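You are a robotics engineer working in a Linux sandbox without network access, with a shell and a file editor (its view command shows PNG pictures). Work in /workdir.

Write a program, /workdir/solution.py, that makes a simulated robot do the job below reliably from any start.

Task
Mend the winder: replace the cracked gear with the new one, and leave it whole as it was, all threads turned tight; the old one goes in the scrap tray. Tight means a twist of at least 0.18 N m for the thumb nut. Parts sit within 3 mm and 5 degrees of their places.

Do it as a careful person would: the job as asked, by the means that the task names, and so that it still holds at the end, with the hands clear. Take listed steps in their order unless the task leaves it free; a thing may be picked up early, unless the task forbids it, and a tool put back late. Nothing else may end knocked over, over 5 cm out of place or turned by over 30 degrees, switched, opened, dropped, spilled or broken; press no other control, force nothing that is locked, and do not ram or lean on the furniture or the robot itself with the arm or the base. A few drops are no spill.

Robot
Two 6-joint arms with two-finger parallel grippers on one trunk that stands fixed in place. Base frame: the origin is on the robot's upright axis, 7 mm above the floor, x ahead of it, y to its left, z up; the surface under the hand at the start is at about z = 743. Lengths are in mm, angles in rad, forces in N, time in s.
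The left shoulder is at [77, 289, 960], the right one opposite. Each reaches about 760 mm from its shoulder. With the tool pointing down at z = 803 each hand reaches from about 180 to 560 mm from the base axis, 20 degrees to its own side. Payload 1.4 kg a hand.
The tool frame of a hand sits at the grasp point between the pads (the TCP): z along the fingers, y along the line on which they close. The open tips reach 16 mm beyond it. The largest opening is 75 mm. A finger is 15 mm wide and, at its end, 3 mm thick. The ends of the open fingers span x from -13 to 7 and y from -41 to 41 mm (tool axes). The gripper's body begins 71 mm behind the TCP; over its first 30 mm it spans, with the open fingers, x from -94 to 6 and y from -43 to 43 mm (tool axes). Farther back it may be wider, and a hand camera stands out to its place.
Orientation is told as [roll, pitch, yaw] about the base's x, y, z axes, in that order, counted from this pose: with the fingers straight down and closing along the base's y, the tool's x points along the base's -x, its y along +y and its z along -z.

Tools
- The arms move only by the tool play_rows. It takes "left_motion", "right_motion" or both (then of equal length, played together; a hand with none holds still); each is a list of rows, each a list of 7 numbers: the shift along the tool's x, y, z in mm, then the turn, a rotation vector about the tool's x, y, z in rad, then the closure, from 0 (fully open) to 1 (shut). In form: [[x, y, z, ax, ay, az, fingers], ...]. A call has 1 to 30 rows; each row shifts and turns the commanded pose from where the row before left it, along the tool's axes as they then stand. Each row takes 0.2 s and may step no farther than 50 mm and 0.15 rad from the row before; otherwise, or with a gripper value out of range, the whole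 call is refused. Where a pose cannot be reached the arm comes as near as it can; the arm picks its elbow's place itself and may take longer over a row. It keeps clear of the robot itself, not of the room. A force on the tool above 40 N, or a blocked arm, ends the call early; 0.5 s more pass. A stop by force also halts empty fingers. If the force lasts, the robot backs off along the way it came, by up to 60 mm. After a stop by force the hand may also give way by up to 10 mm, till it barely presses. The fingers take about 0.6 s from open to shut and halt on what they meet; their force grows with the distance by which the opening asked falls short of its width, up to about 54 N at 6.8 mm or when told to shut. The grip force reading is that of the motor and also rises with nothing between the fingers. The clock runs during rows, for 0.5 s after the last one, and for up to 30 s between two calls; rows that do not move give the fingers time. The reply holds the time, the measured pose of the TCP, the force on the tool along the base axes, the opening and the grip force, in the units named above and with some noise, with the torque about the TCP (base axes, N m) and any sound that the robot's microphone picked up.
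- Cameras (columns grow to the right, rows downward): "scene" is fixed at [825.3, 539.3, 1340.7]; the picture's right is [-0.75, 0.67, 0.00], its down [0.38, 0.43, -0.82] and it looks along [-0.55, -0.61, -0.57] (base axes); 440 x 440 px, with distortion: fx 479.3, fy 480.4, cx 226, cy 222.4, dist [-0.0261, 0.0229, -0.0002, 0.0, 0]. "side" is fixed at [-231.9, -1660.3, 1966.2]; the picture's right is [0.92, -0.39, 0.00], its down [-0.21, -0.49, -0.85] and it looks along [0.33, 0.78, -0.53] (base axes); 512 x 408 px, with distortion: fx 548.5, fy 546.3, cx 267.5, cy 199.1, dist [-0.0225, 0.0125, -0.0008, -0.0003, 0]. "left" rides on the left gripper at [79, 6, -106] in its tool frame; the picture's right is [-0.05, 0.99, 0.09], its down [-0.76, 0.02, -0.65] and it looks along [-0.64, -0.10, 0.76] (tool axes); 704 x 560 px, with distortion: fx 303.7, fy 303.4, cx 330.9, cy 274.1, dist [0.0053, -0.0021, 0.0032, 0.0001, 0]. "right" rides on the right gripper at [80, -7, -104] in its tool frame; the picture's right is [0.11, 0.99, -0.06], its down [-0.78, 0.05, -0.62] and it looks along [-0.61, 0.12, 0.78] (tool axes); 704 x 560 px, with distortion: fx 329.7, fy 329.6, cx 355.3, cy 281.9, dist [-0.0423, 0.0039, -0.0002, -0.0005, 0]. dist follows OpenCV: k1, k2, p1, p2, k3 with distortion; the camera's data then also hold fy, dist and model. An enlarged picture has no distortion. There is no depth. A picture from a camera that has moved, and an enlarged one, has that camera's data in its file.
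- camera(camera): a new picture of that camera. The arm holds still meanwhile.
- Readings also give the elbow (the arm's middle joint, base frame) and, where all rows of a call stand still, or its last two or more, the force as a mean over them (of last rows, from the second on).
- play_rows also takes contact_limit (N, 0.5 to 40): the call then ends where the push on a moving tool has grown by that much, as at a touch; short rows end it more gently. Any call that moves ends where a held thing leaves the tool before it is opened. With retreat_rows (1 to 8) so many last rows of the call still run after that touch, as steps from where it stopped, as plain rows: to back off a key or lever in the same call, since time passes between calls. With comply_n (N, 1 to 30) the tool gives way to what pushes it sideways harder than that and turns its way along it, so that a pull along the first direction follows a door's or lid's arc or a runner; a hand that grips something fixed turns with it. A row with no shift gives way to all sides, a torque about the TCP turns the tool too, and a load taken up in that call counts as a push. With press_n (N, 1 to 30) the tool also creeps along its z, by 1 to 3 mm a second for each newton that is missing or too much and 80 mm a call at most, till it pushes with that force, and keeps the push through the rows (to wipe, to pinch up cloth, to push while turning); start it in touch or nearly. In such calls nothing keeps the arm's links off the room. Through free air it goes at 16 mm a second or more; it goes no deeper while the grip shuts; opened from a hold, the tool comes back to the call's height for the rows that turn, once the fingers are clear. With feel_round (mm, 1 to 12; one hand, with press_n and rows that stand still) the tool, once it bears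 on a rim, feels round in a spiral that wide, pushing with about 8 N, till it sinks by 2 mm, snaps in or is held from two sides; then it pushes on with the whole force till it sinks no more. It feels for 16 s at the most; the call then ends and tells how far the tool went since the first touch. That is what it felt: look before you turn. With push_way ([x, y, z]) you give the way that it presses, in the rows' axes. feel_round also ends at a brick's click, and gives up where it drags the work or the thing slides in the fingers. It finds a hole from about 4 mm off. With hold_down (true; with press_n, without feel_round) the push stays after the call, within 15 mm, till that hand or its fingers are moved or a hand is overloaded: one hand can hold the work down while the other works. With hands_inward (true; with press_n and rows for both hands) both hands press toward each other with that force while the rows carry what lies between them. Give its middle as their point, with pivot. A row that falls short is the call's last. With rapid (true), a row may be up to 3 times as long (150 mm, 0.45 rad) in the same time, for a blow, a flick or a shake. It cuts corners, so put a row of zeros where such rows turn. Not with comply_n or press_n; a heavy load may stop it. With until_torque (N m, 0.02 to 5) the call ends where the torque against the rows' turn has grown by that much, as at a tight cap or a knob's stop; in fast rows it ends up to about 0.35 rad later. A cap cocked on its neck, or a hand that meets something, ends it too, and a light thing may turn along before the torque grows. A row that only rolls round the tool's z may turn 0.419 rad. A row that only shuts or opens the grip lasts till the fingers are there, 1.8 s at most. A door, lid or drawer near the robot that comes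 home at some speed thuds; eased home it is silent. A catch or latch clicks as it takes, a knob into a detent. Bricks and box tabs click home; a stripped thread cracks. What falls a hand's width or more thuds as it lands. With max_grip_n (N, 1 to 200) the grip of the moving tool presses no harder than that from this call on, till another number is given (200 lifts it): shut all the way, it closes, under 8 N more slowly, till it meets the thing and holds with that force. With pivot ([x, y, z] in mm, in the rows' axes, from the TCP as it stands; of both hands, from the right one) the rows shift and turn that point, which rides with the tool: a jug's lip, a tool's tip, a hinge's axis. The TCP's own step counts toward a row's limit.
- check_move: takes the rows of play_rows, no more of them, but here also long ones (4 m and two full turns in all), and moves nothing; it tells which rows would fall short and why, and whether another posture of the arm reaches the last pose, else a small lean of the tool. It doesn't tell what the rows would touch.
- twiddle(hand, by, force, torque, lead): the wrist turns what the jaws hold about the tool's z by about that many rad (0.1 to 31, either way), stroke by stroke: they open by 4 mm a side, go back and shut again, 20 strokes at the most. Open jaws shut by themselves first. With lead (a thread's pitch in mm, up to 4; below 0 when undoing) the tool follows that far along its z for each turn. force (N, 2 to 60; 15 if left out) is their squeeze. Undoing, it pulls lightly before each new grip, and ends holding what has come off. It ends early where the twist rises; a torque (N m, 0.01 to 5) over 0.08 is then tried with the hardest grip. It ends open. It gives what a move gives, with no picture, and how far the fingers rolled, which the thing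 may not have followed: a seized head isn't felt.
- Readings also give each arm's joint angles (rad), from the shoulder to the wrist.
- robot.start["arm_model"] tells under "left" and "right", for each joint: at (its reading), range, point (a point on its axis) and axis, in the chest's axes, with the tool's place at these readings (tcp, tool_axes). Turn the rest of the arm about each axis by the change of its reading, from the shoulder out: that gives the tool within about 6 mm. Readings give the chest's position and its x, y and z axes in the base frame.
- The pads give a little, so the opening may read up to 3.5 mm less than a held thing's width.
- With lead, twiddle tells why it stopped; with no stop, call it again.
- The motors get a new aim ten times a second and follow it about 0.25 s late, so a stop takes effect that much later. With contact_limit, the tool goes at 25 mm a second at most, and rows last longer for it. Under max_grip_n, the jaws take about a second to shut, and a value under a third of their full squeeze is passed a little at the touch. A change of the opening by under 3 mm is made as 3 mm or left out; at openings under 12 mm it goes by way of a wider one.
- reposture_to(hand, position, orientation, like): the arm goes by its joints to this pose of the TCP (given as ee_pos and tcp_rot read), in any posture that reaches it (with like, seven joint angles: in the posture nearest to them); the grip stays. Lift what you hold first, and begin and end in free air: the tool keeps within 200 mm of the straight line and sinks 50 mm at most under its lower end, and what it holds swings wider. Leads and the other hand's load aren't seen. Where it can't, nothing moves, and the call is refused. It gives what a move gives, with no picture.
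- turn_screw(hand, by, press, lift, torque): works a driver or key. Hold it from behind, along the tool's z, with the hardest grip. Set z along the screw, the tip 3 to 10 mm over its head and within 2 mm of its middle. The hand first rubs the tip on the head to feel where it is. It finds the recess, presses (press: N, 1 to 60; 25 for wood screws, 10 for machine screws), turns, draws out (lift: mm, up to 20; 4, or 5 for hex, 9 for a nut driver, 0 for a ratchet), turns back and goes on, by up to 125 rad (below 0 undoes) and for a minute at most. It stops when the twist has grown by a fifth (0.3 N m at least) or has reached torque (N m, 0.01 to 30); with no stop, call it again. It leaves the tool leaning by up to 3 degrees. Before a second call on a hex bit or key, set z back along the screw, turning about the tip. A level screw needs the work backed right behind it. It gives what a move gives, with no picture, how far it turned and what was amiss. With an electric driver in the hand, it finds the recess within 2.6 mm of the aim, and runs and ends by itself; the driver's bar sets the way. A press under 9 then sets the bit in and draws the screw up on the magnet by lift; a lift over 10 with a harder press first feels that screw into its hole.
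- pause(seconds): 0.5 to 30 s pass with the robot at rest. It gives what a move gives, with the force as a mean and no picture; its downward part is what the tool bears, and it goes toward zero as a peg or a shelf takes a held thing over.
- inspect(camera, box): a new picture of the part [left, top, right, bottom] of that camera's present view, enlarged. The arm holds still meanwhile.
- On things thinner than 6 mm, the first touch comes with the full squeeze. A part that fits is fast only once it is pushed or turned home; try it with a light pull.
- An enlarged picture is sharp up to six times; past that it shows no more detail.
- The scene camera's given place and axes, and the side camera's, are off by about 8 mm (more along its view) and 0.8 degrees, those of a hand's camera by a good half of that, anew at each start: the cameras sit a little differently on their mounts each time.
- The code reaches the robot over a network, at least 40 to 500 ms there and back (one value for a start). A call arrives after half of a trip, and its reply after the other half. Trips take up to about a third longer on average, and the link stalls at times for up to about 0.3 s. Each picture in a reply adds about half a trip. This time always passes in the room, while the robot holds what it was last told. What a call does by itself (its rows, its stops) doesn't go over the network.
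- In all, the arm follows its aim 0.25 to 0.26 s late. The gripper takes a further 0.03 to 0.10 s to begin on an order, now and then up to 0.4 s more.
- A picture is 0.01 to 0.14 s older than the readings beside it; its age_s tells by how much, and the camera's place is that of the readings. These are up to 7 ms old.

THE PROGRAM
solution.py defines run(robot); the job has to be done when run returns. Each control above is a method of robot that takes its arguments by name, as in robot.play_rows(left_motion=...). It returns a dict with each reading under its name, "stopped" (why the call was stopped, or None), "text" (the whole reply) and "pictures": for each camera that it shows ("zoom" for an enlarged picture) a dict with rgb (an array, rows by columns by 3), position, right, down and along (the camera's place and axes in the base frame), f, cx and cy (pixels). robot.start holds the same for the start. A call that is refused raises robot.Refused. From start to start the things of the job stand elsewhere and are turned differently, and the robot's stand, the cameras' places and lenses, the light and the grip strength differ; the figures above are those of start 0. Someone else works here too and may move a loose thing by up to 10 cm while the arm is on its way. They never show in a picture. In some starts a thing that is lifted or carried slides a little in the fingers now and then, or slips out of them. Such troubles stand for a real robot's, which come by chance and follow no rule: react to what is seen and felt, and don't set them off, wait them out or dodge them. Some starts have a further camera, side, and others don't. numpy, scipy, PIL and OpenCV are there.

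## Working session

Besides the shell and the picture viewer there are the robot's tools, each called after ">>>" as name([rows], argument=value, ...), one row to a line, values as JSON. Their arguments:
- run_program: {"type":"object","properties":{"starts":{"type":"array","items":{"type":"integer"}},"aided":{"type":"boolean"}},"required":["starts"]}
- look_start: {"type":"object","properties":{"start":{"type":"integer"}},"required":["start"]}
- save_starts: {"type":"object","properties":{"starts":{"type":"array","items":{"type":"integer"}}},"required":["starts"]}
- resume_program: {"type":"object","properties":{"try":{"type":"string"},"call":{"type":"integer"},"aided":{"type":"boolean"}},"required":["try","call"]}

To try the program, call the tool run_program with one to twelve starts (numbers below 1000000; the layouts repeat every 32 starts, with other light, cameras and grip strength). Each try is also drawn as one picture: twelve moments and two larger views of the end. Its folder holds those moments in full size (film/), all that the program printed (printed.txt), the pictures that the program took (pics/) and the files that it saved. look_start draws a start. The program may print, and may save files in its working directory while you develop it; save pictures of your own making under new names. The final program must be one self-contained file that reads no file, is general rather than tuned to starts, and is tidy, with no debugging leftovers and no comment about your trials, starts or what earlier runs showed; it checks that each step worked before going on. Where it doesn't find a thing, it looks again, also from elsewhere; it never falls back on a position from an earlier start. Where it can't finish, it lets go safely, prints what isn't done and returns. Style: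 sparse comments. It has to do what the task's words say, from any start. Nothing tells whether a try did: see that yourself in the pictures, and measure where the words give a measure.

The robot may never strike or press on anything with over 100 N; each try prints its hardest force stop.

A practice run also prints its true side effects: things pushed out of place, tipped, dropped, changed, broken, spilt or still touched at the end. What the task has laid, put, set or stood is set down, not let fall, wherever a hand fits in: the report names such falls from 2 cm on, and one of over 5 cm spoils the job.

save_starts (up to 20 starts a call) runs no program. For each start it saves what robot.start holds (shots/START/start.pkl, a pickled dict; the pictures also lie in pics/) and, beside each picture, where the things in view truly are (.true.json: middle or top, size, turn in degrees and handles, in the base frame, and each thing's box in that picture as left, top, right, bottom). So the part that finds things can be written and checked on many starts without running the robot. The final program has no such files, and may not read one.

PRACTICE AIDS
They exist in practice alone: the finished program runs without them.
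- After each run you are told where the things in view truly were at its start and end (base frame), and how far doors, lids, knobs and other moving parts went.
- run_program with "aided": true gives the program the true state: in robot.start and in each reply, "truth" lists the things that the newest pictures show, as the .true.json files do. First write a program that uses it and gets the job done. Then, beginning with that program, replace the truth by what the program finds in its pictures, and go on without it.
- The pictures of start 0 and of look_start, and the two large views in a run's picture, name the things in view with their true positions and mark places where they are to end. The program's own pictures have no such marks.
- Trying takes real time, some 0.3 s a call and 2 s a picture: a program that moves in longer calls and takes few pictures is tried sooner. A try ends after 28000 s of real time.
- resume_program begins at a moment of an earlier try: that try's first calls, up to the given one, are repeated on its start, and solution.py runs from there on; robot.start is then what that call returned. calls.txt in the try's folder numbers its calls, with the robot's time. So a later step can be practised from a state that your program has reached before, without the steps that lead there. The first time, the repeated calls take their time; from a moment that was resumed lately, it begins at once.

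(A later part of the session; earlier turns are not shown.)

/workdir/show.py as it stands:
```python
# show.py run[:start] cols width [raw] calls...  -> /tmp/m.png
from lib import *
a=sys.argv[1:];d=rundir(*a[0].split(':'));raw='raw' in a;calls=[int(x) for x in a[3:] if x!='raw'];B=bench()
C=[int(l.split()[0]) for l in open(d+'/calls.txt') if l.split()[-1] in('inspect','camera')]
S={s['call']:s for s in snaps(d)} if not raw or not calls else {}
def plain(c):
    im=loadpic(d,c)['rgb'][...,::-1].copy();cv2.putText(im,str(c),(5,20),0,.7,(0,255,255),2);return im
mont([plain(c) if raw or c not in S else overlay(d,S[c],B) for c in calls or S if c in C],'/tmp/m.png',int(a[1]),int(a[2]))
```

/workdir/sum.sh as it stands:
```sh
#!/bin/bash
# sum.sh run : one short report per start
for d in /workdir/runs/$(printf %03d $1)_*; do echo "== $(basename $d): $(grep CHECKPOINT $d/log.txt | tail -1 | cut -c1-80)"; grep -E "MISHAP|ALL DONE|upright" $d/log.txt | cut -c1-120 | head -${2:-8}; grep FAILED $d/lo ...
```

>>> run_program(starts=[1012,1015,212,244,60,156,151,153,154,155,157,158], aided=true)

```text
start 1012: the program ran to its end; ended at 1513 s after 671 calls; force stops 0; side effects: none; picture: runs/044_start1012/film.png
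truly, at the start (base frame, mm): wool winder base middle [429.0, 123.0, 798.0], turned -35.0 degrees; large gear middle [406.0, 138.0, 789.0], turned -35.0 degrees; new gear middle [653.0, 41.0, 769.0], turned -48.0 degrees; gear bridge middle [429.0, 123.0, 789.0], turned -35.0 degrees; crank middle [406.0, 138.0, 814.0], turned -35.0 degrees; winding cone middle [473.0, 91.0, 838.0], turned -35.0 degrees; thumb nut middle [345.0, 181.0, 803.0], turned -35.0 degrees; cracked gear middle [475.0, 94.0, 789.0], turned -35.0 degrees; scrap tray top [214.0, 316.0, 756.0], turned -33.0 degrees; scrap tray middle [214.0, 316.0, 766.0], turned -33.0 degrees; bobbin middle [441.0, 494.0, 762.0], turned -34.0 degrees; empty bobbin middle [401.0, 521.0, 762.0], turned -34.0 degrees; thread tension dial middle [624.0, 448.0, 1022.0], turned to 41.1 degrees (shut 0.0, open 110.0); leaflet middle [609.0, 300.0, 885.0], turned -34.0 degrees; empty bobbin middle [361.0, 547.0, 762.0], turned -34.0 degrees; fabric swatch middle [257.0, 533.0, 753.0], its own corners [[174.0, 488.0, 753.0], [251.0, 444.0, 753.0], [336.0, 578.0, 753.0], [259.0, 622.0, 753.0]], 100% lying open
truly, at the end (base frame, mm): wool winder base middle [428.0, 123.0, 798.0], turned -35.0 degrees; large gear middle [406.0, 139.0, 789.0], turned -36.0 degrees; new gear middle [473.0, 91.0, 789.0], turned -34.0 degrees; gear bridge middle [428.0, 123.0, 789.0], turned -35.0 degrees; crank middle [406.0, 138.0, 814.0], turned -36.0 degrees; winding cone middle [474.0, 91.0, 838.0], turned -34.0 degrees; thumb nut middle [345.0, 182.0, 803.0], turned -21.0 degrees; cracked gear middle [228.0, 319.0, 773.0], turned 58.0 degrees; scrap tray top [214.0, 316.0, 756.0], turned -33.0 degrees; scrap tray middle [214.0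, 316.0, 766.0], turned -33.0 degrees; fabric swatch middle [257.0, 533.0, 753.0], its own corners [[174.0, 488.0, 753.0], [251.0, 444.0, 753.0], [336.0, 578.0, 753.0], [259.0, 622.0, 753.0]], 100% lying open; bobbin middle [441.0, 494.0, 762.0], turned -34.0 degrees; bobbin tray middle [413.0, 538.0, 758.0], turned -34.0 degrees; fabric swatch middle [149.0, 604.0, 754.0], its own corners [[60.0, 572.0, 753.0], [129.0, 517.0, 754.0], [234.0, 637.0, 753.0], [166.0, 691.0, 753.0]], 100% lying open; tailor chalk middle [240.0, 684.0, 756.0], turned -2.0 degrees; leaflet middle [609.0, 300.0, 885.0], turned -34.0 degrees
truly, parts that move: thread tension dial turns from 0 (shut) to 110 (open) degrees: 41.1 at the start, 41.1 to 41.1 on the way, 41.1 at the end; thread take-up lever slides from 0 (shut) to 34 (open) mm: 0 at the start, 0 to 0 on the way, 0 at the end; stitch length dial turns from 0 (shut) to 200 (open) degrees: 100 at the start, 100 to 100 on the way, 100 at the end; needle position dial turns from 0 (shut) to 48 (open) degrees: 24 at the start, 24 to 24 on the way, 24 at the end; stitch width dial turns from 0 (shut) to 88 (open) degrees: 0 at the start, 0 to 0 on the way, 0 at the end; winder spindle turns from 0 (shut) to 360 (open) degrees: 0 at the start, 0 to 0 on the way, 0 at the end

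start 1015: the program ran to its end; ended at 1536 s after 617 calls; force stops 0; side effects: none; picture: runs/044_start1015/film.png
truly, at the start (base frame, mm): wool winder base middle [402.0, -47.0, 800.0], turned -49.0 degrees; large gear middle [385.0, -26.0, 791.0], turned -49.0 degrees; new gear middle [536.0, -154.0, 771.0], turned -54.0 degrees; gear bridge middle [402.0, -47.0, 792.0], turned -49.0 degrees; crank middle [384.0, -26.0, 817.0], turned -49.0 degrees; winding cone middle [439.0, -88.0, 841.0], turned -49.0 degrees; thumb nut middle [335.0, 30.0, 806.0], turned -49.0 degrees; cracked gear middle [441.0, -86.0, 791.0], turned -49.0 degrees; scrap tray top [274.0, 170.0, 759.0], turned -58.0 degrees; scrap tray middle [274.0, 170.0, 769.0], turned -58.0 degrees; leaflet middle [593.0, 121.0, 887.0], turned -48.0 degrees; thread take-up lever middle [600.0, 283.0, 1027.0], slid to 0.0 (shut 0.0, open 34.0); bobbin middle [478.0, 351.0, 765.0], turned -48.0 degrees; thread tension dial middle [644.0, 261.0, 1024.0], turned to 41.1 degrees (shut 0.0, open 110.0); empty bobbin middle [445.0, 386.0, 765.0], turned -48.0 degrees; fabric swatch middle [308.0, 433.0, 755.0], its own corners [[217.0, 410.0, 755.0], [281.0, 348.0, 755.0], [396.0, 458.0, 755.0], [332.0, 519.0, 755.0]], 100% lying open
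truly, at the end (base frame, mm): wool winder base middle [402.0, -46.0, 800.0], turned -49.0 degrees; large gear middle [384.0, -26.0, 791.0], turned -49.0 degrees; new gear middle [438.0, -87.0, 791.0], turned -49.0 degrees; gear bridge middle [402.0, -46.0, 792.0], turned -49.0 degrees; crank middle [384.0, -26.0, 817.0], turned -49.0 degrees; winding cone middle [439.0, -87.0, 841.0], turned -49.0 degrees; thumb nut middle [335.0, 31.0, 806.0], turned 43.0 degrees; cracked gear middle [275.0, 172.0, 775.0], turned -13.0 degrees; scrap tray top [274.0, 170.0, 759.0], turned -58.0 degrees; fabric swatch middle [308.0, 433.0, 755.0], its own corners [[217.0, 410.0, 755.0], [281.0, 348.0, 755.0], [396.0, 458.0, 755.0], [332.0, 519.0, 755.0]], 100% lying open; empty bobbin middle [413.0, 422.0, 765.0], turned -48.0 degrees; empty bobbin middle [445.0, 386.0, 765.0], turned -48.0 degrees; fabric swatch middle [221.0, 529.0, 756.0], its own corners [[127.0, 519.0, 756.0], [181.0, 449.0, 757.0], [311.0, 540.0, 755.0], [259.0, 609.0, 755.0]], 100% lying open; bobbin middle [444.0, 450.0, 765.0], turned -48.0 degrees; bobbin tray middle [461.0, 400.0, 761.0], turned -48.0 degrees; bobbin middle [476.0, 414.0, 765.0], turned -48.0 degrees
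truly, parts that move: thread take-up lever slides from 0 (shut) to 34 (open) mm: 0 at the start, 0 to 0 on the way, 0 at the end; thread tension dial turns from 0 (shut) to 110 (open) degrees: 41.1 at the start, 41.1 to 41.1 on the way, 41.1 at the end; needle position dial turns from 0 (shut) to 48 (open) degrees: 24 at the start, 24 to 24 on the way, 24 at the end; stitch length dial turns from 0 (shut) to 200 (open) degrees: 100 at the start, 100 to 100 on the way, 100 at the end; stitch selector dial turns from 0 (shut) to 180 (open) degrees: 60 at the start, 60 to 60 on the way, 60 at the end

start 212: the program ran to its end; ended at 1591 s after 660 calls; force stops 0; side effects: none; picture: runs/044_start212/film.png
truly, at the start (base frame, mm): wool winder base middle [429.0, 122.0, 786.0], turned -35.0 degrees; large gear middle [406.0, 138.0, 777.0], turned -35.0 degrees; new gear middle [653.0, 41.0, 757.0], turned -48.0 degrees; gear bridge middle [429.0, 122.0, 777.0], turned -35.0 degrees; crank middle [406.0, 138.0, 802.0], turned -35.0 degrees; winding cone middle [473.0, 91.0, 826.0], turned -35.0 degrees; thumb nut middle [345.0, 181.0, 791.0], turned -35.0 degrees; cracked gear middle [475.0, 93.0, 777.0], turned -35.0 degrees; scrap tray top [214.0, 316.0, 744.0], turned -33.0 degrees; scrap tray middle [214.0, 316.0, 754.0], turned -33.0 degrees; leaflet middle [609.0, 300.0, 873.0], turned -34.0 degrees; thread tension dial middle [625.0, 447.0, 1010.0], turned to 41.1 degrees (shut 0.0, open 110.0); bobbin middle [441.0, 494.0, 750.0], turned -34.0 degrees; empty bobbin middle [402.0, 521.0, 750.0], turned -34.0 degrees; fabric swatch middle [257.0, 533.0, 741.0], its own corners [[174.0, 488.0, 741.0], [251.0, 443.0, 741.0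], [336.0, 578.0, 741.0], [259.0, 622.0, 741.0]], 100% lying open; empty bobbin middle [362.0, 547.0, 750.0], turned -34.0 degrees
truly, at the end (base frame, mm): wool winder base middle [429.0, 124.0, 786.0], turned -36.0 degrees; large gear middle [407.0, 140.0, 777.0], turned -37.0 degrees; new gear middle [473.0, 92.0, 777.0], turned -34.0 degrees; gear bridge middle [429.0, 124.0, 777.0], turned -36.0 degrees; crank middle [407.0, 140.0, 802.0], turned -37.0 degrees; winding cone middle [473.0, 91.0, 826.0], turned -34.0 degrees; thumb nut middle [347.0, 185.0, 791.0], turned 59.0 degrees; cracked gear middle [234.0, 321.0, 761.0], turned 57.0 degrees; scrap tray top [214.0, 316.0, 744.0], turned -33.0 degrees; scrap tray middle [214.0, 316.0, 754.0], turned -33.0 degrees; fabric swatch middle [257.0, 533.0, 741.0], its own corners [[174.0, 488.0, 741.0], [251.0, 443.0, 741.0], [336.0, 578.0, 741.0], [259.0, 622.0, 741.0]], 100% lying open; empty bobbin middle [362.0, 547.0, 750.0], turned -34.0 degrees; empty bobbin middle [402.0, 521.0, 750.0], turned -34.0 degrees; bobbin tray middle [413.0, 538.0, 746.0], turned -34.0 degrees; bobbin middle [384.0, 582.0, 750.0], turned -34.0 degrees; bobbin middle [425.0, 556.0, 750.0], turned -34.0 degrees
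truly, parts that move: thread tension dial turns from 0 (shut) to 110 (open) degrees: 41.1 at the start, 41.1 to 41.1 on the way, 41.1 at the end; thread take-up lever slides from 0 (shut) to 34 (open) mm: 0 at the start, 0 to 0 on the way, 0 at the end; stitch length dial turns from 0 (shut) to 200 (open) degrees: 100 at the start, 100 to 100 on the way, 100 at the end; needle position dial turns from 0 (shut) to 48 (open) degrees: 24 at the start, 24 to 24 on the way, 24 at the end; stitch width dial turns from 0 (shut) to 88 (open) degrees: 0 at the start, 0 to 0 on the way, 0 at the end

start 244: the program ran to its end; ended at 1066 s after 491 calls; force stops 0; side effects: winder bridge is still touched; picture: runs/044_start244/film.png
truly, at the start (base frame, mm): wool winder base middle [429.0, 122.0, 787.0], turned -35.0 degrees; large gear middle [406.0, 138.0, 778.0], turned -35.0 degrees; new gear middle [653.0, 41.0, 758.0], turned -48.0 degrees; gear bridge middle [429.0, 122.0, 779.0], turned -35.0 degrees; crank middle [406.0, 138.0, 804.0], turned -35.0 degrees; winding cone middle [473.0, 91.0, 828.0], turned -35.0 degrees; thumb nut middle [345.0, 181.0, 793.0], turned -35.0 degrees; cracked gear middle [475.0, 93.0, 778.0], turned -35.0 degrees; scrap tray top [214.0, 316.0, 746.0], turned -33.0 degrees; scrap tray middle [214.0, 316.0, 756.0], turned -33.0 degrees; leaflet middle [609.0, 300.0, 874.0], turned -34.0 degrees; thread take-up lever middle [577.0, 459.0, 1014.0], slid to 0.0 (shut 0.0, open 34.0); bobbin middle [441.0, 494.0, 751.0], turned -34.0 degrees; empty bobbin middle [402.0, 521.0, 751.0], turned -34.0 degrees; thread tension dial middle [625.0, 447.0, 1011.0], turned to 41.1 degrees (shut 0.0, open 110.0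); fabric swatch middle [257.0, 533.0, 742.0], its own corners [[174.0, 488.0, 742.0], [251.0, 443.0, 742.0], [336.0, 578.0, 742.0], [259.0, 622.0, 742.0]], 100% lying open
truly, at the end (base frame, mm): wool winder base middle [428.0, 122.0, 787.0], turned -35.0 degrees; large gear middle [407.0, 138.0, 778.0], turned -35.0 degrees; new gear middle [473.0, 91.0, 778.0], turned -36.0 degrees; gear bridge middle [430.0, 123.0, 813.0], turned -35.0 degrees; crank middle [349.0, 288.0, 762.0], turned 63.0 degrees; winding cone middle [622.0, 114.0, 786.0], turned -20.0 degrees; thumb nut middle [310.0, 253.0, 752.0], turned -43.0 degrees; cracked gear middle [230.0, 318.0, 762.0], turned 57.0 degrees; scrap tray top [214.0, 316.0, 746.0], turned -33.0 degrees; leaflet middle [609.0, 300.0, 874.0], turned -34.0 degrees; scrap tray middle [214.0, 316.0, 756.0], turned -33.0 degrees; bobbin middle [441.0, 494.0, 751.0], turned -34.0 degrees; empty bobbin middle [402.0, 521.0, 751.0], turned -34.0 degrees; bobbin middle [465.0, 529.0, 751.0], turned -34.0 degrees; bobbin tray middle [413.0, 538.0, 748.0], turned -34.0 degrees; empty bobbin middle [362.0, 547.0, 751.0], turned -34.0 degrees
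truly, parts that move: thread take-up lever slides from 0 (shut) to 34 (open) mm: 0 at the start, 0 to 0 on the way, 0 at the end; thread tension dial turns from 0 (shut) to 110 (open) degrees: 41.1 at the start, 41.1 to 41.1 on the way, 41.1 at the end; bobbin cover slides from 0 (shut) to 32 (open) mm: 0 at the start, 0 to 0 on the way, 0 at the end; needle position dial turns from 0 (shut) to 48 (open) degrees: 24 at the start, 24 to 24 on the way, 24 at the end; stitch length dial turns from 0 (shut) to 200 (open) degrees: 100 at the start, 100 to 100 on the way, 100 at the end; stitch selector dial turns from 0 (shut) to 180 (open) degrees: 60 at the start, 60 to 60 on the way, 60 at the end; feed dog slides from -3 (shut) to 3 (open) mm: -0 at the start, -0 to -0 on the way, -0 at the end; sewing pedal turns from 0 (shut) to 12 (open) degrees: -0 at the start, -0 to -0 on the way, -0 at the end

start 60: the program ran to its end; ended at 1346 s after 609 calls; force stops 0; side effects: none; picture: runs/044_start60/film.png
truly, at the start (base frame, mm): wool winder base middle [425.0, 144.0, 797.0], turned -34.0 degrees; large gear middle [403.0, 159.0, 788.0], turned -34.0 degrees; new gear middle [606.0, 2.0, 768.0], turned -73.0 degrees; gear bridge middle [425.0, 144.0, 789.0], turned -34.0 degrees; crank middle [403.0, 159.0, 814.0], turned -34.0 degrees; winding cone middle [471.0, 113.0, 838.0], turned -34.0 degrees; thumb nut middle [341.0, 201.0, 803.0], turned -34.0 degrees; cracked gear middle [472.0, 115.0, 788.0], turned -34.0 degrees; scrap tray top [231.0, 245.0, 756.0], turned -20.0 degrees; scrap tray middle [231.0, 245.0, 766.0], turned -20.0 degrees; thread take-up lever middle [534.0, 442.0, 1024.0], slid to 0.0 (shut 0.0, open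 34.0); leaflet middle [572.0, 284.0, 885.0], turned -31.0 degrees; thread tension dial middle [582.0, 432.0, 1022.0], turned to 41.1 degrees (shut 0.0, open 110.0); bobbin middle [397.0, 472.0, 762.0], turned -31.0 degrees; empty bobbin middle [356.0, 497.0, 762.0], turned -31.0 degrees; empty bobbin middle [315.0, 522.0, 762.0], turned -31.0 degrees
truly, at the end (base frame, mm): wool winder base middle [425.0, 145.0, 797.0], turned -35.0 degrees; large gear middle [403.0, 160.0, 788.0], turned -35.0 degrees; new gear middle [470.0, 114.0, 788.0], turned -34.0 degrees; gear bridge middle [426.0, 145.0, 789.0], turned -35.0 degrees; crank middle [403.0, 160.0, 814.0], turned -35.0 degrees; winding cone middle [470.0, 114.0, 838.0], turned -34.0 degrees; thumb nut middle [341.0, 203.0, 803.0], turned 111.0 degrees; cracked gear middle [248.0, 252.0, 772.0], turned -64.0 degrees; scrap tray top [231.0, 245.0, 756.0], turned -20.0 degrees; empty bobbin middle [356.0, 497.0, 762.0], turned -31.0 degrees; empty bobbin middle [315.0, 522.0, 762.0], turned -31.0 degrees; scrap tray middle [231.0, 245.0, 766.0], turned -20.0 degrees; bobbin middle [397.0, 472.0, 762.0], turned -31.0 degrees; fabric swatch middle [211.0, 504.0, 752.0], its own corners [[131.0, 455.0, 752.0], [209.0, 414.0, 752.0], [289.0, 552.0, 752.0], [210.0, 593.0, 752.0]], 100% lying open; bobbin tray middle [367.0, 515.0, 758.0], turned -31.0 degrees; bobbin middle [378.0, 533.0, 762.0], turned -31.0 degrees
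truly, parts that move: thread take-up lever slides from 0 (shut) to 34 (open) mm: 0 at the start, 0 to 0 on the way, 0 at the end; thread tension dial turns from 0 (shut) to 110 (open) degrees: 41.1 at the start, 41.1 to 41.1 on the way, 41.1 at the end; reverse lever slides from 0 (shut) to 20 (open) mm: -0 at the start, -0 to -0 on the way, -0 at the end; stitch length dial turns from 0 (shut) to 200 (open) degrees: 100 at the start, 100 to 100 on the way, 100 at the end; stitch selector dial turns from 0 (shut) to 180 (open) degrees: 60 at the start, 60 to 60 on the way, 60 at the end; needle position dial turns from 0 (shut) to 48 (open) degrees: 24 at the start, 24 to 24 on the way, 24 at the end

start 156: the program ran to its end; ended at 1402 s after 630 calls; force stops 0; side effects: none; picture: runs/044_start156/film.png
truly, at the start (base frame, mm): wool winder base middle [425.0, 144.0, 802.0], turned -35.0 degrees; large gear middle [403.0, 159.0, 793.0], turned -35.0 degrees; new gear middle [606.0, 2.0, 773.0], turned -73.0 degrees; gear bridge middle [425.0, 144.0, 794.0], turned -35.0 degrees; crank middle [403.0, 159.0, 819.0], turned -35.0 degrees; winding cone middle [471.0, 112.0, 843.0], turned -35.0 degrees; thumb nut middle [341.0, 201.0, 808.0], turned -35.0 degrees; cracked gear middle [472.0, 115.0, 793.0], turned -35.0 degrees; scrap tray top [231.0, 245.0, 761.0], turned -20.0 degrees; scrap tray middle [231.0, 245.0, 771.0], turned -20.0 degrees; thread take-up lever middle [534.0, 441.0, 1029.0], slid to 0.0 (shut 0.0, open 34.0); thread tension dial middle [582.0, 432.0, 1027.0], turned to 41.1 degrees (shut 0.0, open 110.0); bobbin middle [397.0, 472.0, 767.0], turned -31.0 degrees; empty bobbin middle [356.0, 497.0,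 767.0], turned -31.0 degrees; leaflet middle [572.0, 284.0, 890.0], turned -31.0 degrees; fabric swatch middle [211.0, 504.0, 757.0], its own corners [[131.0, 455.0, 757.0], [209.0, 414.0, 757.0], [289.0, 552.0, 757.0], [211.0, 593.0, 757.0]], 100% lying open
truly, at the end (base frame, mm): wool winder base middle [426.0, 144.0, 802.0], turned -35.0 degrees; large gear middle [404.0, 160.0, 793.0], turned -35.0 degrees; new gear middle [471.0, 113.0, 793.0], turned -34.0 degrees; gear bridge middle [425.0, 145.0, 794.0], turned -35.0 degrees; crank middle [403.0, 160.0, 819.0], turned -35.0 degrees; winding cone middle [471.0, 113.0, 843.0], turned -34.0 degrees; thumb nut middle [342.0, 203.0, 808.0], turned 79.0 degrees; cracked gear middle [248.0, 253.0, 777.0], turned -65.0 degrees; scrap tray top [231.0, 245.0, 761.0], turned -20.0 degrees; empty bobbin middle [356.0, 497.0, 767.0], turned -31.0 degrees; empty bobbin middle [315.0, 522.0, 767.0], turned -31.0 degrees; scrap tray middle [231.0, 245.0, 771.0], turned -20.0 degrees; bobbin middle [397.0, 472.0, 767.0], turned -31.0 degrees; fabric swatch middle [211.0, 504.0, 757.0], its own corners [[131.0, 455.0, 757.0], [209.0, 414.0, 757.0], [289.0, 552.0, 757.0], [211.0, 593.0, 757.0]], 100% lying open; bobbin tray middle [368.0, 515.0, 763.0], turned -31.0 degrees; bobbin middle [378.0, 533.0, 767.0], turned -31.0 degrees
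truly, parts that move: thread take-up lever slides from 0 (shut) to 34 (open) mm: 0 at the start, 0 to 0 on the way, 0 at the end; thread tension dial turns from 0 (shut) to 110 (open) degrees: 41.1 at the start, 41.1 to 41.1 on the way, 41.1 at the end; reverse lever slides from 0 (shut) to 20 (open) mm: -0 at the start, -0 to -0 on the way, -0 at the end; stitch length dial turns from 0 (shut) to 200 (open) degrees: 100 at the start, 100 to 100 on the way, 100 at the end; stitch selector dial turns from 0 (shut) to 180 (open) degrees: 60 at the start, 60 to 60 on the way, 60 at the end; needle position dial turns from 0 (shut) to 48 (open) degrees: 24 at the start, 24 to 24 on the way, 24 at the end

start 151: the program ran to its end; ended at 1324 s after 585 calls; force stops 0; side effects: none; picture: runs/044_start151/film.png
truly, at the start (base frame, mm): wool winder base middle [402.0, -47.0, 791.0], turned -49.0 degrees; large gear middle [385.0, -26.0, 782.0], turned -49.0 degrees; new gear middle [536.0, -154.0, 762.0], turned -54.0 degrees; gear bridge middle [402.0, -47.0, 782.0], turned -49.0 degrees; crank middle [384.0, -26.0, 807.0], turned -49.0 degrees; winding cone middle [439.0, -88.0, 831.0], turned -49.0 degrees; thumb nut middle [335.0, 30.0, 796.0], turned -49.0 degrees; cracked gear middle [441.0, -86.0, 782.0], turned -49.0 degrees; scrap tray top [274.0, 170.0, 749.0], turned -58.0 degrees; scrap tray middle [274.0, 170.0, 759.0], turned -58.0 degrees; leaflet middle [593.0, 121.0, 878.0], turned -48.0 degrees; bobbin middle [478.0, 351.0, 755.0], turned -48.0 degrees; thread tension dial middle [644.0, 261.0, 1015.0], turned to 41.1 degrees (shut 0.0, open 110.0); empty bobbin middle [445.0, 386.0, 755.0], turned -48.0 degrees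; fabric swatch middle [308.0, 433.0, 746.0], its own corners [[217.0, 410.0, 746.0], [281.0, 348.0, 746.0], [396.0, 458.0, 746.0], [332.0, 519.0, 746.0]], 100% lying open; bobbin cover middle [606.0, 275.0, 817.0], slid to 0.0 (shut 0.0, open 32.0)
truly, at the end (base frame, mm): wool winder base middle [403.0, -46.0, 791.0], turned -49.0 degrees; large gear middle [385.0, -26.0, 782.0], turned -49.0 degrees; new gear middle [439.0, -87.0, 782.0], turned -49.0 degrees; gear bridge middle [403.0, -46.0, 782.0], turned -49.0 degrees; crank middle [385.0, -26.0, 807.0], turned -49.0 degrees; winding cone middle [439.0, -87.0, 831.0], turned -49.0 degrees; thumb nut middle [336.0, 31.0, 796.0], turned 70.0 degrees; cracked gear middle [276.0, 172.0, 766.0], turned -13.0 degrees; scrap tray top [274.0, 170.0, 749.0], turned -58.0 degrees; fabric swatch middle [308.0, 433.0, 746.0], its own corners [[217.0, 410.0, 746.0], [281.0, 348.0, 746.0], [396.0, 458.0, 746.0], [332.0, 519.0, 746.0]], 100% lying open; empty bobbin middle [413.0, 422.0, 755.0], turned -48.0 degrees; fabric swatch middle [221.0, 529.0, 747.0], its own corners [[127.0, 519.0, 746.0], [181.0, 449.0, 747.0], [311.0, 540.0, 746.0], [259.0, 609.0, 746.0]], 100% lying open; empty bobbin middle [445.0, 386.0, 755.0], turned -48.0 degrees; bobbin middle [444.0, 450.0, 755.0], turned -48.0 degrees; bobbin tray middle [461.0, 400.0, 751.0], turned -48.0 degrees; bobbin middle [476.0, 414.0, 755.0], turned -48.0 degrees
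truly, parts that move: thread tension dial turns from 0 (shut) to 110 (open) degrees: 41.1 at the start, 41.1 to 41.1 on the way, 41.1 at the end; bobbin cover slides from 0 (shut) to 32 (open) mm: 0 at the start, 0 to 0 on the way, 0 at the end

start 153: the program ran to its end; ended at 1502 s after 665 calls; force stops 0; side effects: none; picture: runs/044_start153/film.png
truly, at the start (base frame, mm): wool winder base middle [511.0, -138.0, 795.0], turned -61.0 degrees; large gear middle [498.0, -115.0, 786.0], turned -61.0 degrees; new gear middle [677.0, -308.0, 766.0], turned -34.0 degrees; gear bridge middle [511.0, -138.0, 786.0], turned -61.0 degrees; crank middle [497.0, -115.0, 811.0], turned -61.0 degrees; winding cone middle [538.0, -186.0, 835.0], turned -61.0 degrees; thumb nut middle [461.0, -49.0, 800.0], turned -61.0 degrees; cracked gear middle [541.0, -184.0, 786.0], turned -61.0 degrees; scrap tray top [383.0, 78.0, 753.0], turned -32.0 degrees; scrap tray middle [383.0, 78.0, 763.0], turned -32.0 degrees; fabric swatch middle [462.0, 299.0, 750.0], its own corners [[369.0, 285.0, 750.0], [425.0, 217.0, 750.0], [552.0, 314.0, 750.0], [495.0, 382.0, 750.0]], 100% lying open
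truly, at the end (base frame, mm): wool winder base middle [509.0, -137.0, 795.0], turned -60.0 degrees; large gear middle [495.0, -114.0, 786.0], turned -60.0 degrees; new gear middle [537.0, -184.0, 786.0], turned -61.0 degrees; gear bridge middle [508.0, -137.0, 786.0], turned -60.0 degrees; crank middle [496.0, -114.0, 811.0], turned -60.0 degrees; winding cone middle [537.0, -184.0, 835.0], turned -61.0 degrees; thumb nut middle [457.0, -49.0, 800.0], turned 102.0 degrees; cracked gear middle [386.0, 76.0, 770.0], turned -32.0 degrees; scrap tray top [383.0, 78.0, 753.0], turned -32.0 degrees; fabric swatch middle [385.0, 403.0, 751.0], its own corners [[291.0, 404.0, 750.0], [337.0, 328.0, 751.0], [476.0, 405.0, 750.0], [431.0, 479.0, 750.0]], 100% lying open; fabric swatch middle [462.0, 299.0, 750.0], its own corners [[369.0, 285.0, 750.0], [425.0, 217.0, 750.0], [552.0, 314.0, 750.0], [495.0, 382.0, 750.0]], 100% lying open; ruler middle [357.0, 592.0, 751.0], turned 47.0 degrees; thimble middle [527.0, 383.0, 760.0], turned -74.0 degrees; tailor chalk middle [513.0, 521.0, 753.0], turned 24.0 degrees; tailor chalk middle [475.0, 590.0, 753.0], turned -33.0 degrees; empty bobbin middle [565.0, 276.0, 759.0], turned -54.0 degrees
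truly, parts that move: stitch length dial turns from 0 (shut) to 200 (open) degrees: 100 at the start, 100 to 100 on the way, 100 at the end

start 154: the program ran to its end; ended at 1470 s after 661 calls; force stops 0; side effects: none; picture: runs/044_start154/film.png
truly, at the start (base frame, mm): wool winder base middle [446.0, -108.0, 789.0], turned -35.0 degrees; large gear middle [424.0, -92.0, 780.0], turned -35.0 degrees; new gear middle [625.0, -210.0, 760.0], turned -35.0 degrees; gear bridge middle [446.0, -108.0, 781.0], turned -35.0 degrees; crank middle [424.0, -92.0, 806.0], turned -35.0 degrees; winding cone middle [491.0, -139.0, 830.0], turned -35.0 degrees; thumb nut middle [362.0, -49.0, 795.0], turned -35.0 degrees; cracked gear middle [493.0, -136.0, 780.0], turned -35.0 degrees; scrap tray top [298.0, 163.0, 748.0], turned -46.0 degrees; scrap tray middle [298.0, 163.0, 758.0], turned -46.0 degrees; leaflet middle [612.0, 44.0, 877.0], turned -53.0 degrees; fabric swatch middle [359.0, 383.0, 744.0], its own corners [[266.0, 369.0, 744.0], [323.0, 301.0, 744.0], [449.0, 399.0, 744.0], [391.0, 466.0, 744.0]], 100% lying open; bobbin middle [519.0, 284.0, 754.0], turned -53.0 degrees; empty bobbin middle [491.0, 323.0, 754.0], turned -53.0 degrees; empty bobbin middle [462.0, 361.0, 754.0], turned -53.0 degrees; bobbin tray middle [508.0, 335.0, 750.0], turned -53.0 degrees
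truly, at the end (base frame, mm): wool winder base middle [446.0, -107.0, 789.0], turned -35.0 degrees; large gear middle [424.0, -91.0, 780.0], turned -35.0 degrees; new gear middle [491.0, -138.0, 780.0], turned -35.0 degrees; gear bridge middle [447.0, -107.0, 781.0], turned -35.0 degrees; crank middle [424.0, -91.0, 806.0], turned -35.0 degrees; winding cone middle [492.0, -138.0, 830.0], turned -35.0 degrees; thumb nut middle [363.0, -48.0, 795.0], turned 90.0 degrees; cracked gear middle [301.0, 164.0, 764.0], turned 0.0 degrees; scrap tray top [298.0, 163.0, 748.0], turned -46.0 degrees; fabric swatch middle [359.0, 383.0, 744.0], its own corners [[266.0, 369.0, 744.0], [323.0, 301.0, 744.0], [449.0, 399.0, 744.0], [391.0, 466.0, 744.0]], 100% lying open; fabric swatch middle [281.0, 487.0, 745.0], its own corners [[187.0, 487.0, 745.0], [233.0, 411.0, 746.0], [372.0, 489.0, 745.0], [327.0, 563.0, 744.0]], 100% lying open; empty bobbin middle [462.0, 361.0, 754.0], turned -53.0 degrees; thimble middle [446.0, 510.0, 754.0], turned -55.0 degrees; empty bobbin middle [491.0, 323.0, 754.0], turned -53.0 degrees; scrap tray middle [298.0, 163.0, 758.0], turned -46.0 degrees; tailor chalk middle [421.0, 563.0, 747.0], turned 4.0 degrees
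truly, parts that move: bobbin cover slides from 0 (shut) to 32 (open) mm: 0 at the start, 0 to 0 on the way, 0 at the end; thread tension dial turns from 0 (shut) to 110 (open) degrees: 41.1 at the start, 41.1 to 41.1 on the way, 41.1 at the end; reverse lever slides from 0 (shut) to 20 (open) mm: -0 at the start, -0 to -0 on the way, -0 at the end; stitch selector dial turns from 0 (shut) to 180 (open) degrees: 60 at the start, 60 to 60 on the way, 60 at the end; needle position dial turns from 0 (shut) to 48 (open) degrees: 24 at the start, 24 to 24 on the way, 24 at the end

start 155: the program ran to its end; ended at 1351 s after 583 calls; force stops 0; side effects: none; picture: runs/044_start155/film.png
truly, at the start (base frame, mm): wool winder base middle [455.0, -23.0, 789.0], turned -95.0 degrees; large gear middle [457.0, 4.0, 780.0], turned -95.0 degrees; new gear middle [543.0, -242.0, 760.0], turned -83.0 degrees; gear bridge middle [455.0, -23.0, 781.0], turned -95.0 degrees; crank middle [457.0, 4.0, 806.0], turned -95.0 degrees; winding cone middle [450.0, -77.0, 830.0], turned -95.0 degrees; thumb nut middle [464.0, 79.0, 795.0], turned -95.0 degrees; cracked gear middle [453.0, -77.0, 780.0], turned -95.0 degrees; scrap tray top [525.0, 225.0, 748.0], turned -135.0 degrees; scrap tray middle [525.0, 225.0, 758.0], turned -135.0 degrees; pen cap middle [575.0, -412.0, 751.0], turned -34.0 degrees; felt pen middle [609.0, -361.0, 750.0], turned -34.0 degrees
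truly, at the end (base frame, mm): wool winder base middle [454.0, -22.0, 789.0], turned -95.0 degrees; large gear middle [457.0, 5.0, 780.0], turned -95.0 degrees; new gear middle [449.0, -76.0, 780.0], turned -93.0 degrees; gear bridge middle [454.0, -21.0, 781.0], turned -95.0 degrees; crank middle [457.0, 5.0, 806.0], turned -95.0 degrees; winding cone middle [450.0, -76.0, 830.0], turned -93.0 degrees; thumb nut middle [463.0, 80.0, 795.0], turned 64.0 degrees; cracked gear middle [525.0, 225.0, 764.0], turned -45.0 degrees; scrap tray top [525.0, 225.0, 748.0], turned -135.0 degrees; scrap tray middle [525.0, 225.0, 758.0], turned -135.0 degrees; pen cap middle [575.0, -412.0, 751.0], turned -34.0 degrees; felt pen middle [609.0, -361.0, 750.0], turned -34.0 degrees
truly, parts that move: stitch length dial turns from 0 (shut) to 200 (open) degrees: 100 at the start, 100 to 100 on the way, 100 at the end; thread tension dial turns from 0 (shut) to 110 (open) degrees: 41.1 at the start, 41.1 to 41.1 on the way, 41.1 at the end; needle position dial turns from 0 (shut) to 48 (open) degrees: 24 at the start, 24 to 24 on the way, 24 at the end; power switch slides from 0 (shut) to 9 (open) mm: -0 at the start, -0 to -0 on the way, -0 at the end; sewing pedal turns from 0 (shut) to 12 (open) degrees: -0 at the start, -0 to -0 on the way, -0 at the end

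start 157: the program ran to its end; ended at 1476 s after 672 calls; force stops 0; side effects: none; picture: runs/044_start157/film.png
truly, at the start (base frame, mm): wool winder base middle [484.0, -79.0, 786.0], turned -73.0 degrees; large gear middle [476.0, -53.0, 777.0], turned -73.0 degrees; new gear middle [551.0, -230.0, 757.0], turned -71.0 degrees; gear bridge middle [484.0, -79.0, 778.0], turned -73.0 degrees; crank middle [476.0, -53.0, 803.0], turned -73.0 degrees; winding cone middle [500.0, -131.0, 827.0], turned -73.0 degrees; thumb nut middle [454.0, 19.0, 792.0], turned -73.0 degrees; cracked gear middle [504.0, -130.0, 777.0], turned -73.0 degrees; scrap tray top [487.0, 244.0, 745.0], turned -79.0 degrees; scrap tray middle [487.0, 244.0, 755.0], turned -79.0 degrees; leaflet middle [711.0, -11.0, 873.0], turned -77.0 degrees
truly, at the end (base frame, mm): wool winder base middle [484.0, -78.0, 786.0], turned -73.0 degrees; large gear middle [475.0, -52.0, 777.0], turned -74.0 degrees; new gear middle [500.0, -131.0, 777.0], turned -71.0 degrees; gear bridge middle [483.0, -78.0, 778.0], turned -73.0 degrees; crank middle [475.0, -52.0, 803.0], turned -74.0 degrees; winding cone middle [500.0, -130.0, 827.0], turned -72.0 degrees; thumb nut middle [453.0, 19.0, 792.0], turned 39.0 degrees; cracked gear middle [486.0, 245.0, 761.0], turned -34.0 degrees; scrap tray top [487.0, 244.0, 745.0], turned -79.0 degrees; scrap tray middle [487.0, 244.0, 755.0], turned -79.0 degrees; fabric swatch middle [617.0, 401.0, 741.0], its own corners [[526.0, 426.0, 741.0], [551.0, 341.0, 741.0], [706.0, 379.0, 741.0], [680.0, 464.0, 741.0]], 100% lying open; fabric swatch middle [588.0, 527.0, 742.0], its own corners [[502.0, 565.0, 742.0], [514.0,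 478.0, 743.0], [672.0, 492.0, 742.0], [661.0, 579.0, 741.0]], 100% lying open
truly, parts that move: thread take-up lever slides from 0 (shut) to 34 (open) mm: 0 at the start, 0 to 0 on the way, 0 at the end; thread tension dial turns from 0 (shut) to 110 (open) degrees: 41.1 at the start, 41.1 to 41.1 on the way, 41.1 at the end; stitch length dial turns from 0 (shut) to 200 (open) degrees: 100 at the start, 100 to 100 on the way, 100 at the end; needle position dial turns from 0 (shut) to 48 (open) degrees: 24 at the start, 24 to 24 on the way, 24 at the end; sewing pedal turns from 0 (shut) to 12 (open) degrees: -0 at the start, -0 to -0 on the way, -0 at the end; stitch width dial turns from 0 (shut) to 88 (open) degrees: 0 at the start, 0 to 0 on the way, 0 at the end; power switch slides from 0 (shut) to 9 (open) mm: -0 at the start, -0 to -0 on the way, -0 at the end

start 158: the program ran to its end; ended at 1362 s after 601 calls; force stops 0; side effects: none; picture: runs/044_start158/film.png
truly, at the start (base frame, mm): wool winder base middle [383.0, -125.0, 799.0], turned -60.0 degrees; large gear middle [370.0, -101.0, 790.0], turned -60.0 degrees; new gear middle [493.0, -337.0, 770.0], turned -66.0 degrees; gear bridge middle [383.0, -125.0, 791.0], turned -60.0 degrees; crank middle [370.0, -102.0, 816.0], turned -60.0 degrees; winding cone middle [410.0, -173.0, 840.0], turned -60.0 degrees; thumb nut middle [333.0, -36.0, 805.0], turned -60.0 degrees; cracked gear middle [413.0, -171.0, 790.0], turned -60.0 degrees; scrap tray top [286.0, 138.0, 758.0], turned -75.0 degrees; scrap tray middle [286.0, 138.0, 768.0], turned -75.0 degrees; leaflet middle [577.0, -18.0, 886.0], turned -59.0 degrees; thread take-up lever middle [616.0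, 139.0, 1026.0], slid to 0.0 (shut 0.0, open 34.0); thread tension dial middle [654.0, 109.0, 1023.0], turned to 41.1 degrees (shut 0.0, open 110.0); bobbin middle [509.0, 230.0, 763.0], turned -59.0 degrees; bobbin cover middle [620.0, 130.0, 825.0], slid to 0.0 (shut 0.0, open 32.0); empty bobbin middle [484.0, 271.0, 763.0], turned -59.0 degrees
truly, at the end (base frame, mm): wool winder base middle [383.0, -125.0, 799.0], turned -61.0 degrees; large gear middle [370.0, -101.0, 790.0], turned -60.0 degrees; new gear middle [411.0, -172.0, 790.0], turned -62.0 degrees; gear bridge middle [384.0, -125.0, 791.0], turned -61.0 degrees; crank middle [370.0, -101.0, 816.0], turned -60.0 degrees; winding cone middle [411.0, -172.0, 840.0], turned -62.0 degrees; thumb nut middle [334.0, -36.0, 805.0], turned 49.0 degrees; cracked gear middle [289.0, 139.0, 774.0], turned -30.0 degrees; scrap tray top [286.0, 138.0, 758.0], turned -75.0 degrees; fabric swatch middle [292.0, 455.0, 755.0], its own corners [[198.0, 464.0, 755.0], [237.0, 384.0, 756.0], [383.0, 448.0, 754.0], [345.0, 526.0, 754.0]], 100% lying open; fabric swatch middle [359.0, 344.0, 754.0], its own corners [[265.0, 339.0, 754.0], [315.0, 266.0, 754.0], [450.0, 351.0, 754.0], [400.0, 423.0, 754.0]], 100% lying open; empty bobbin middle [459.0, 312.0, 763.0], turned -59.0 degrees; tailor chalk middle [383.0, 568.0, 757.0], turned -8.0 degrees; bobbin middle [495.0, 334.0, 763.0], turned -59.0 degrees; empty bobbin middle [484.0, 271.0, 763.0], turned -59.0 degrees; scrap tray middle [286.0, 138.0, 768.0], turned -75.0 degrees
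truly, parts that move: thread take-up lever slides from 0 (shut) to 34 (open) mm: 0 at the start, 0 to 0 on the way, 0 at the end; thread tension dial turns from 0 (shut) to 110 (open) degrees: 41.1 at the start, 41.1 to 41.1 on the way, 41.1 at the end; bobbin cover slides from 0 (shut) to 32 (open) mm: 0 at the start, 0 to 0 on the way, 0 at the end; reverse lever slides from 0 (shut) to 20 (open) mm: -0 at the start, -0 to -0 on the way, -0 at the end; accessory drawer slides from 0 (shut) to 95 (open) mm: 0 at the start, 0 to 0 on the way, 0 at the end; stitch selector dial turns from 0 (shut) to 180 (open) degrees: 60 at the start, 60 to 60 on the way, 60 at the end
```

```bash
cd /workdir; ./sum.sh 44 10 | cut -c1-150; grep -n CHECKPOINT runs/044_start244/log.txt | tail -2; awk '/CHECKPOINT fit the new/{f=1} f' runs/044_start244/log.txt | grep -v LEARN | cut -c1-230 | head -70
```

```text
== 044_start1012: [671] CHECKPOINT take the hands clear 1689 1512.5
[605] MISHAP the cone isn't where it was
[671] ALL DONE
== 044_start1015: [617] CHECKPOINT take the hands clear 1713 1535.7
[617] ALL DONE
== 044_start151: [585] CHECKPOINT take the hands clear 1508 1324.3
[585] ALL DONE
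== 044_start153: [665] CHECKPOINT take the hands clear 1677 1502.2
[568] MISHAP the crank isn't quite where it was
[665] ALL DONE
== 044_start154: [661] CHECKPOINT take the hands clear 1659 1470.2
[661] ALL DONE
== 044_start155: [583] CHECKPOINT take the hands clear 1507 1350.7
[583] ALL DONE
== 044_start156: [630] CHECKPOINT take the hands clear 1618 1402.0
[630] ALL DONE
== 044_start157: [672] CHECKPOINT take the hands clear 1671 1475.7
[672] ALL DONE
== 044_start158: [601] CHECKPOINT take the hands clear 1575 1361.8
[66] MISHAP the cone slid in the fingers
[281] MISHAP the new gear isn't seen
[601] ALL DONE
== 044_start212: [660] CHECKPOINT take the hands clear 1709 1590.6
[660] ALL DONE
== 044_start244: [431] CHECKPOINT fit the new gear 1117 965.8
[471] MISHAP the bridge slid in the fingers
[476] MISHAP the bridge slid in the fingers
[479] MISHAP the bridge slid in the fingers
[482] MISHAP the bridge slid in the fingers
[485] MISHAP the bridge slid in the fingers
[488] MISHAP the bridge slid in the fingers
[491] MISHAP the bridge slid in the fingers
^^ File "solution.py", line 2060, in persist raise Trouble(mishap) from mishap <run_path>.Trouble: the bridge slid in the fingers
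== 044_start60: [609] CHECKPOINT take the hands clear 1562 1346.3
[609] ALL DONE
266:[377] CHECKPOINT put the cracked gear in the scrap tray 1035 888.9
323:[431] CHECKPOINT fit the new gear 1117 965.8
[431] CHECKPOINT fit the new gear 1117 965.8
[435] LOOK right bridge True M 0.80 [3.3 0.2 2.9 -0. -1. -0.2] [250.6 3.6 -0.1] y37.4 t0.7 TRUE [246 0 0] y37 t0
[436] LOOK left crank True M 0.68 [-5.5 2.3 -2.2 0.6 0.2 0.4] [-165.6 91.9 0.1] y98.3 t0.5 TRUE [-160 91 0] y98 t0
[439] LOOK left cone True M 0.79 [-3.9 0.4 0.9 -0.2 0.1 -0.1] [158.3 103.1 1.4] y15.7 t0.2 TRUE [164 105 0] y15 t0
[443] LOOK left bridge True M 0.83 [-0.8 1.2 2. -0.3 -0. 0.1] [246.6 2.1 -0.9] y37.8 t1.1 TRUE [246 0 0] y37 t0
[443] reach miss [-1.65 -3.07 26.63 0.11 0.23 -0.69]
[446] LOOK left bridge True M 0.81 [-0.5 -0.7 0.5 0. -0.1 -0.1] [246.6 1.2 -0.4] y37.6 t1.1 TRUE [246 0 0] y37 t0
[446] reach miss [1.1 0.59 1.25 -0.39 -0.2 0.01]
[448] lift 0 [1.66 0.57 5.06 -0.15 -0.13 0.01]
[449] LOOK left bridge True M 0.80 [0.8 0. -0.2 0.2 -0.1 -0. ] [245.8 0.2 12. ] y37.5 t1.0 TRUE [244 0 11] y37 t0
[452] LOOK left bridge True W 0.65 [-1.8 1. -3.1 0.1 0.2 0. ] M 0.75 [0.1 -0.4 0.7 -0.5 -1.2 -0.3] [-5.8 1. 57.8] y0.2 t0.6 TRUE [-6 2 56] y0 t1
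[455] LOOK left bridge True W 0.69 [0.2 0.1 -0.4 -0.1 -0.2 0. ] M 0.78 [-0. 0.1 -0. 0.1 0. 0.1] [-1.1 0.1 54.9] y-0.1 t0.7 TRUE [-1 2 53] y0 t1
[455] line up [-0.84 0.76 -1.11 -0.05 0.67 -0.07] [4. 23. 20. 22. 23. 16.] [5. -2. -6. 0. 4. 6.]
[458] LOOK left bridge True W 0.69 [-0. 0.3 -0.2 -0.1 -0.1 0.1] M 0.76 [0. -0.1 -0.1 0. 0. -0. ] [1.6 0.9 56.1] y0.1 t0.2 TRUE [1 2 56] y0 t0
[458] line up [1.85 -0.16 0.15 -0.05 0.17 0.09] [4. 22. 19. 25. 22. 14.] [5. -4. 1. -3. 5. 7.]
[461] LOOK left bridge True W 0.70 [-0.6 -0.7 -0.6 -0.1 -0.1 -0.1] M 0.75 [0.1 -0.1 0. -0. -0. 0. ] [-1. -1.3 56. ] y-0.1 t0.0 TRUE [-1 -1 56] y0 t0
[461] line up [-1.53 -0.51 0.03 -0.02 -0.05 -0.14] [5. 24. 18. 23. 22. 13.] [4. -3. -2. -3. 5. 8.]
[464] LOOK left bridge True W 0.67 [0. 0.7 -0.4 -0.1 -0.1 0.1] M 0.76 [0.1 -0.1 -0. -0. -0. -0. ] [0.5 0.8 55.9] y0.1 t0.2 TRUE [0 1 56] y0 t0
[464] line up [0.85 0.38 -0.09 0.03 -0.21 0.15] [7. 22. 17. 19. 19. 13.] [3. -2. -2. -3. 4. 7.]
[467] LOOK left bridge True W 0.69 [-0.4 0.3 -0.6 -0.1 -0.1 0. ] M 0.75 [-0. 0.1 0. 0. -0. 0.1] [1.3 1.3 44.4] y0.4 t0.1 TRUE [1 2 44] y0 t0
[467] START ON bridge [1.79 0.36 11.44 -0.07 -0.08 0.36] [-2.3 1.7 0.6]
[469] LOOK left bridge False W 0.58 [0.1 0.1 0.3 -0. -0.2 0.2] M 0.28 [6.9 -4.8 1.9 -1.2 -2.1 -0.1] [1.4 0.9 37.2] y0.3 t0.5 TRUE [1 2 32] y0 t3
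[470] LOOK left bridge False W 0.58 [-0.1 -0. 0.2 -0.1 -0.2 0.1] M 0.27 [6.7 -4.8 1.9 -1.1 -2.1 -0.1] [1.5 0.9 37.3] y0.3 t0.6 TRUE [1 2 32] y0 t3
[471] IN HAND 0.21749731487461973 [560.68 -422.4 -8.06 -8.07 -20.37 -13.8 ]
[471] MISHAP the bridge slid in the fingers
[474] LOOK left bridge False W 0.63 [0.2 -0.9 -0.9 0.1 0.1 -0. ] M 0.28 [5.1 -3.8 2.2 -1.1 -1.8 0.2] [1.4 1.2 65.1] y0.0 t0.1 TRUE [1 2 61] y0 t3
[475] LOOK left bridge False W 0.63 [-0.2 0.2 -0. -0.1 -0.1 -0. ] M 0.31 [5. -3.7 2.1 -0.8 -1.8 0.2] [1.3 1.2 65. ] y0.0 t0.1 TRUE [1 2 61] y0 t3
[476] IN HAND 0.29756042726915805 [-48.86 41.46 9.62 -0.77 -1.12 3.08]
[476] MISHAP the bridge slid in the fingers
[477] LOOK left bridge False W 0.63 [0.5 -0.4 -0.2 0.1 0. 0. ] M 0.29 [5. -3.7 2.2 -1.1 -1.8 0.2] [1.6 1.2 65. ] y0.0 t0.1 TRUE [1 2 61] y0 t3
[478] LOOK left bridge False W 0.64 [-0.3 0.3 0. -0.1 -0.1 -0. ] M 0.32 [5.1 -3.8 2.1 -0.9 -1.8 0.2] [1.3 1.2 65. ] y0.0 t0.1 TRUE [1 2 61] y0 t3
[479] IN HAND 0.30581154672827376 [283.06 -208.79 -13.32 -0.08 0.73 6.46]
[479] MISHAP the bridge slid in the fingers
[480] LOOK left bridge False W 0.63 [0.5 -0.3 -0.1 0.1 0. 0. ] M 0.29 [5.3 -3.9 2.2 -1.1 -1.9 0.2] [1.6 1.2 64.9] y0.0 t0.1 TRUE [1 2 61] y0 t3
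[481] LOOK left bridge False W 0.63 [-0.4 0.3 0.1 -0.1 -0.1 -0. ] M 0.31 [5.1 -3.8 2.1 -0.9 -1.9 0.2] [1.3 1.2 64.9] y0.0 t0.1 TRUE [1 2 61] y0 t3
[482] IN HAND 0.2826219639347634 [-49.55 41.77 9.72 -0.69 -1.19 2.78]
[482] MISHAP the bridge slid in the fingers
[483] LOOK left bridge False W 0.62 [0.4 -0.3 -0.1 0.1 0. 0. ] M 0.30 [5.4 -3.9 2. -1.4 -1.7 0.1] [1.6 1.2 65. ] y0.0 t0.1 TRUE [1 2 61] y0 t3
[484] LOOK left bridge False W 0.62 [-0.4 0.3 0.1 -0.1 -0.1 -0. ] M 0.30 [5.4 -4. 2. -1. -1.9 0.2] [1.3 1.2 64.9] y0.0 t0.1 TRUE [1 2 61] y0 t3
[485] IN HAND 0.29053785435402535 [-64.99 51.81 25.91 -13.39 -31.36 3.69]
[485] MISHAP the bridge slid in the fingers
[486] LOOK left bridge False W 0.63 [0.4 -0.3 -0.1 0.1 0. 0. ] M 0.27 [5.1 -3.8 2.2 -1.1 -1.8 0.2] [1.6 1.2 65. ] y0.0 t0.1 TRUE [1 2 61] y0 t3
[487] LOOK left bridge False W 0.63 [-0.3 0.3 0.1 -0.1 -0.1 -0. ] M 0.31 [4.8 -3.6 2.2 -0.8 -1.8 0.2] [1.4 1.2 65. ] y0.0 t0.1 TRUE [1 2 61] y0 t3
[488] IN HAND 0.29733812643163354 [-25.19 18.43 -1.91 -0.11 -6.98 -0.69]
[488] MISHAP the bridge slid in the fingers
[489] LOOK left bridge False W 0.64 [0.3 -0.2 -0.1 0.1 0. 0. ] M 0.28 [5.1 -3.8 2.2 -1. -1.8 0.2] [1.6 1.2 65. ] y0.0 t0.1 TRUE [1 2 61] y0 t3
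[490] LOOK left bridge False W 0.62 [-0.3 0.3 0.1 -0.1 -0.1 -0. ] M 0.30 [5.2 -3.9 2. -1.1 -1.7 0.2] [1.3 1.3 65. ] y0.0 t0.1 TRUE [1 2 61] y0 t3
[491] IN HAND 0.28372650175301783 [-71.77 56.81 31.86 -20.08 -45.68 5.11]
[491] MISHAP the bridge slid in the fingers
[491] FAILED .py", line 1595, in watch raise Mishap(f"the {thing.name} slid in the fingers") <run_path>.Mishap: the bridge slid in the fingers The above exception was the direct cause of the following exception: Traceback (most re
```

```bash
cd /workdir && ./py show.py 44:244 3 600 467 469 474 475 2>&1 | head; cp /tmp/m.png /tmp/m2.png; ./py show.py 44:244 3 600 raw 471 476 2>&1 | head
```

```text
(no output)
```

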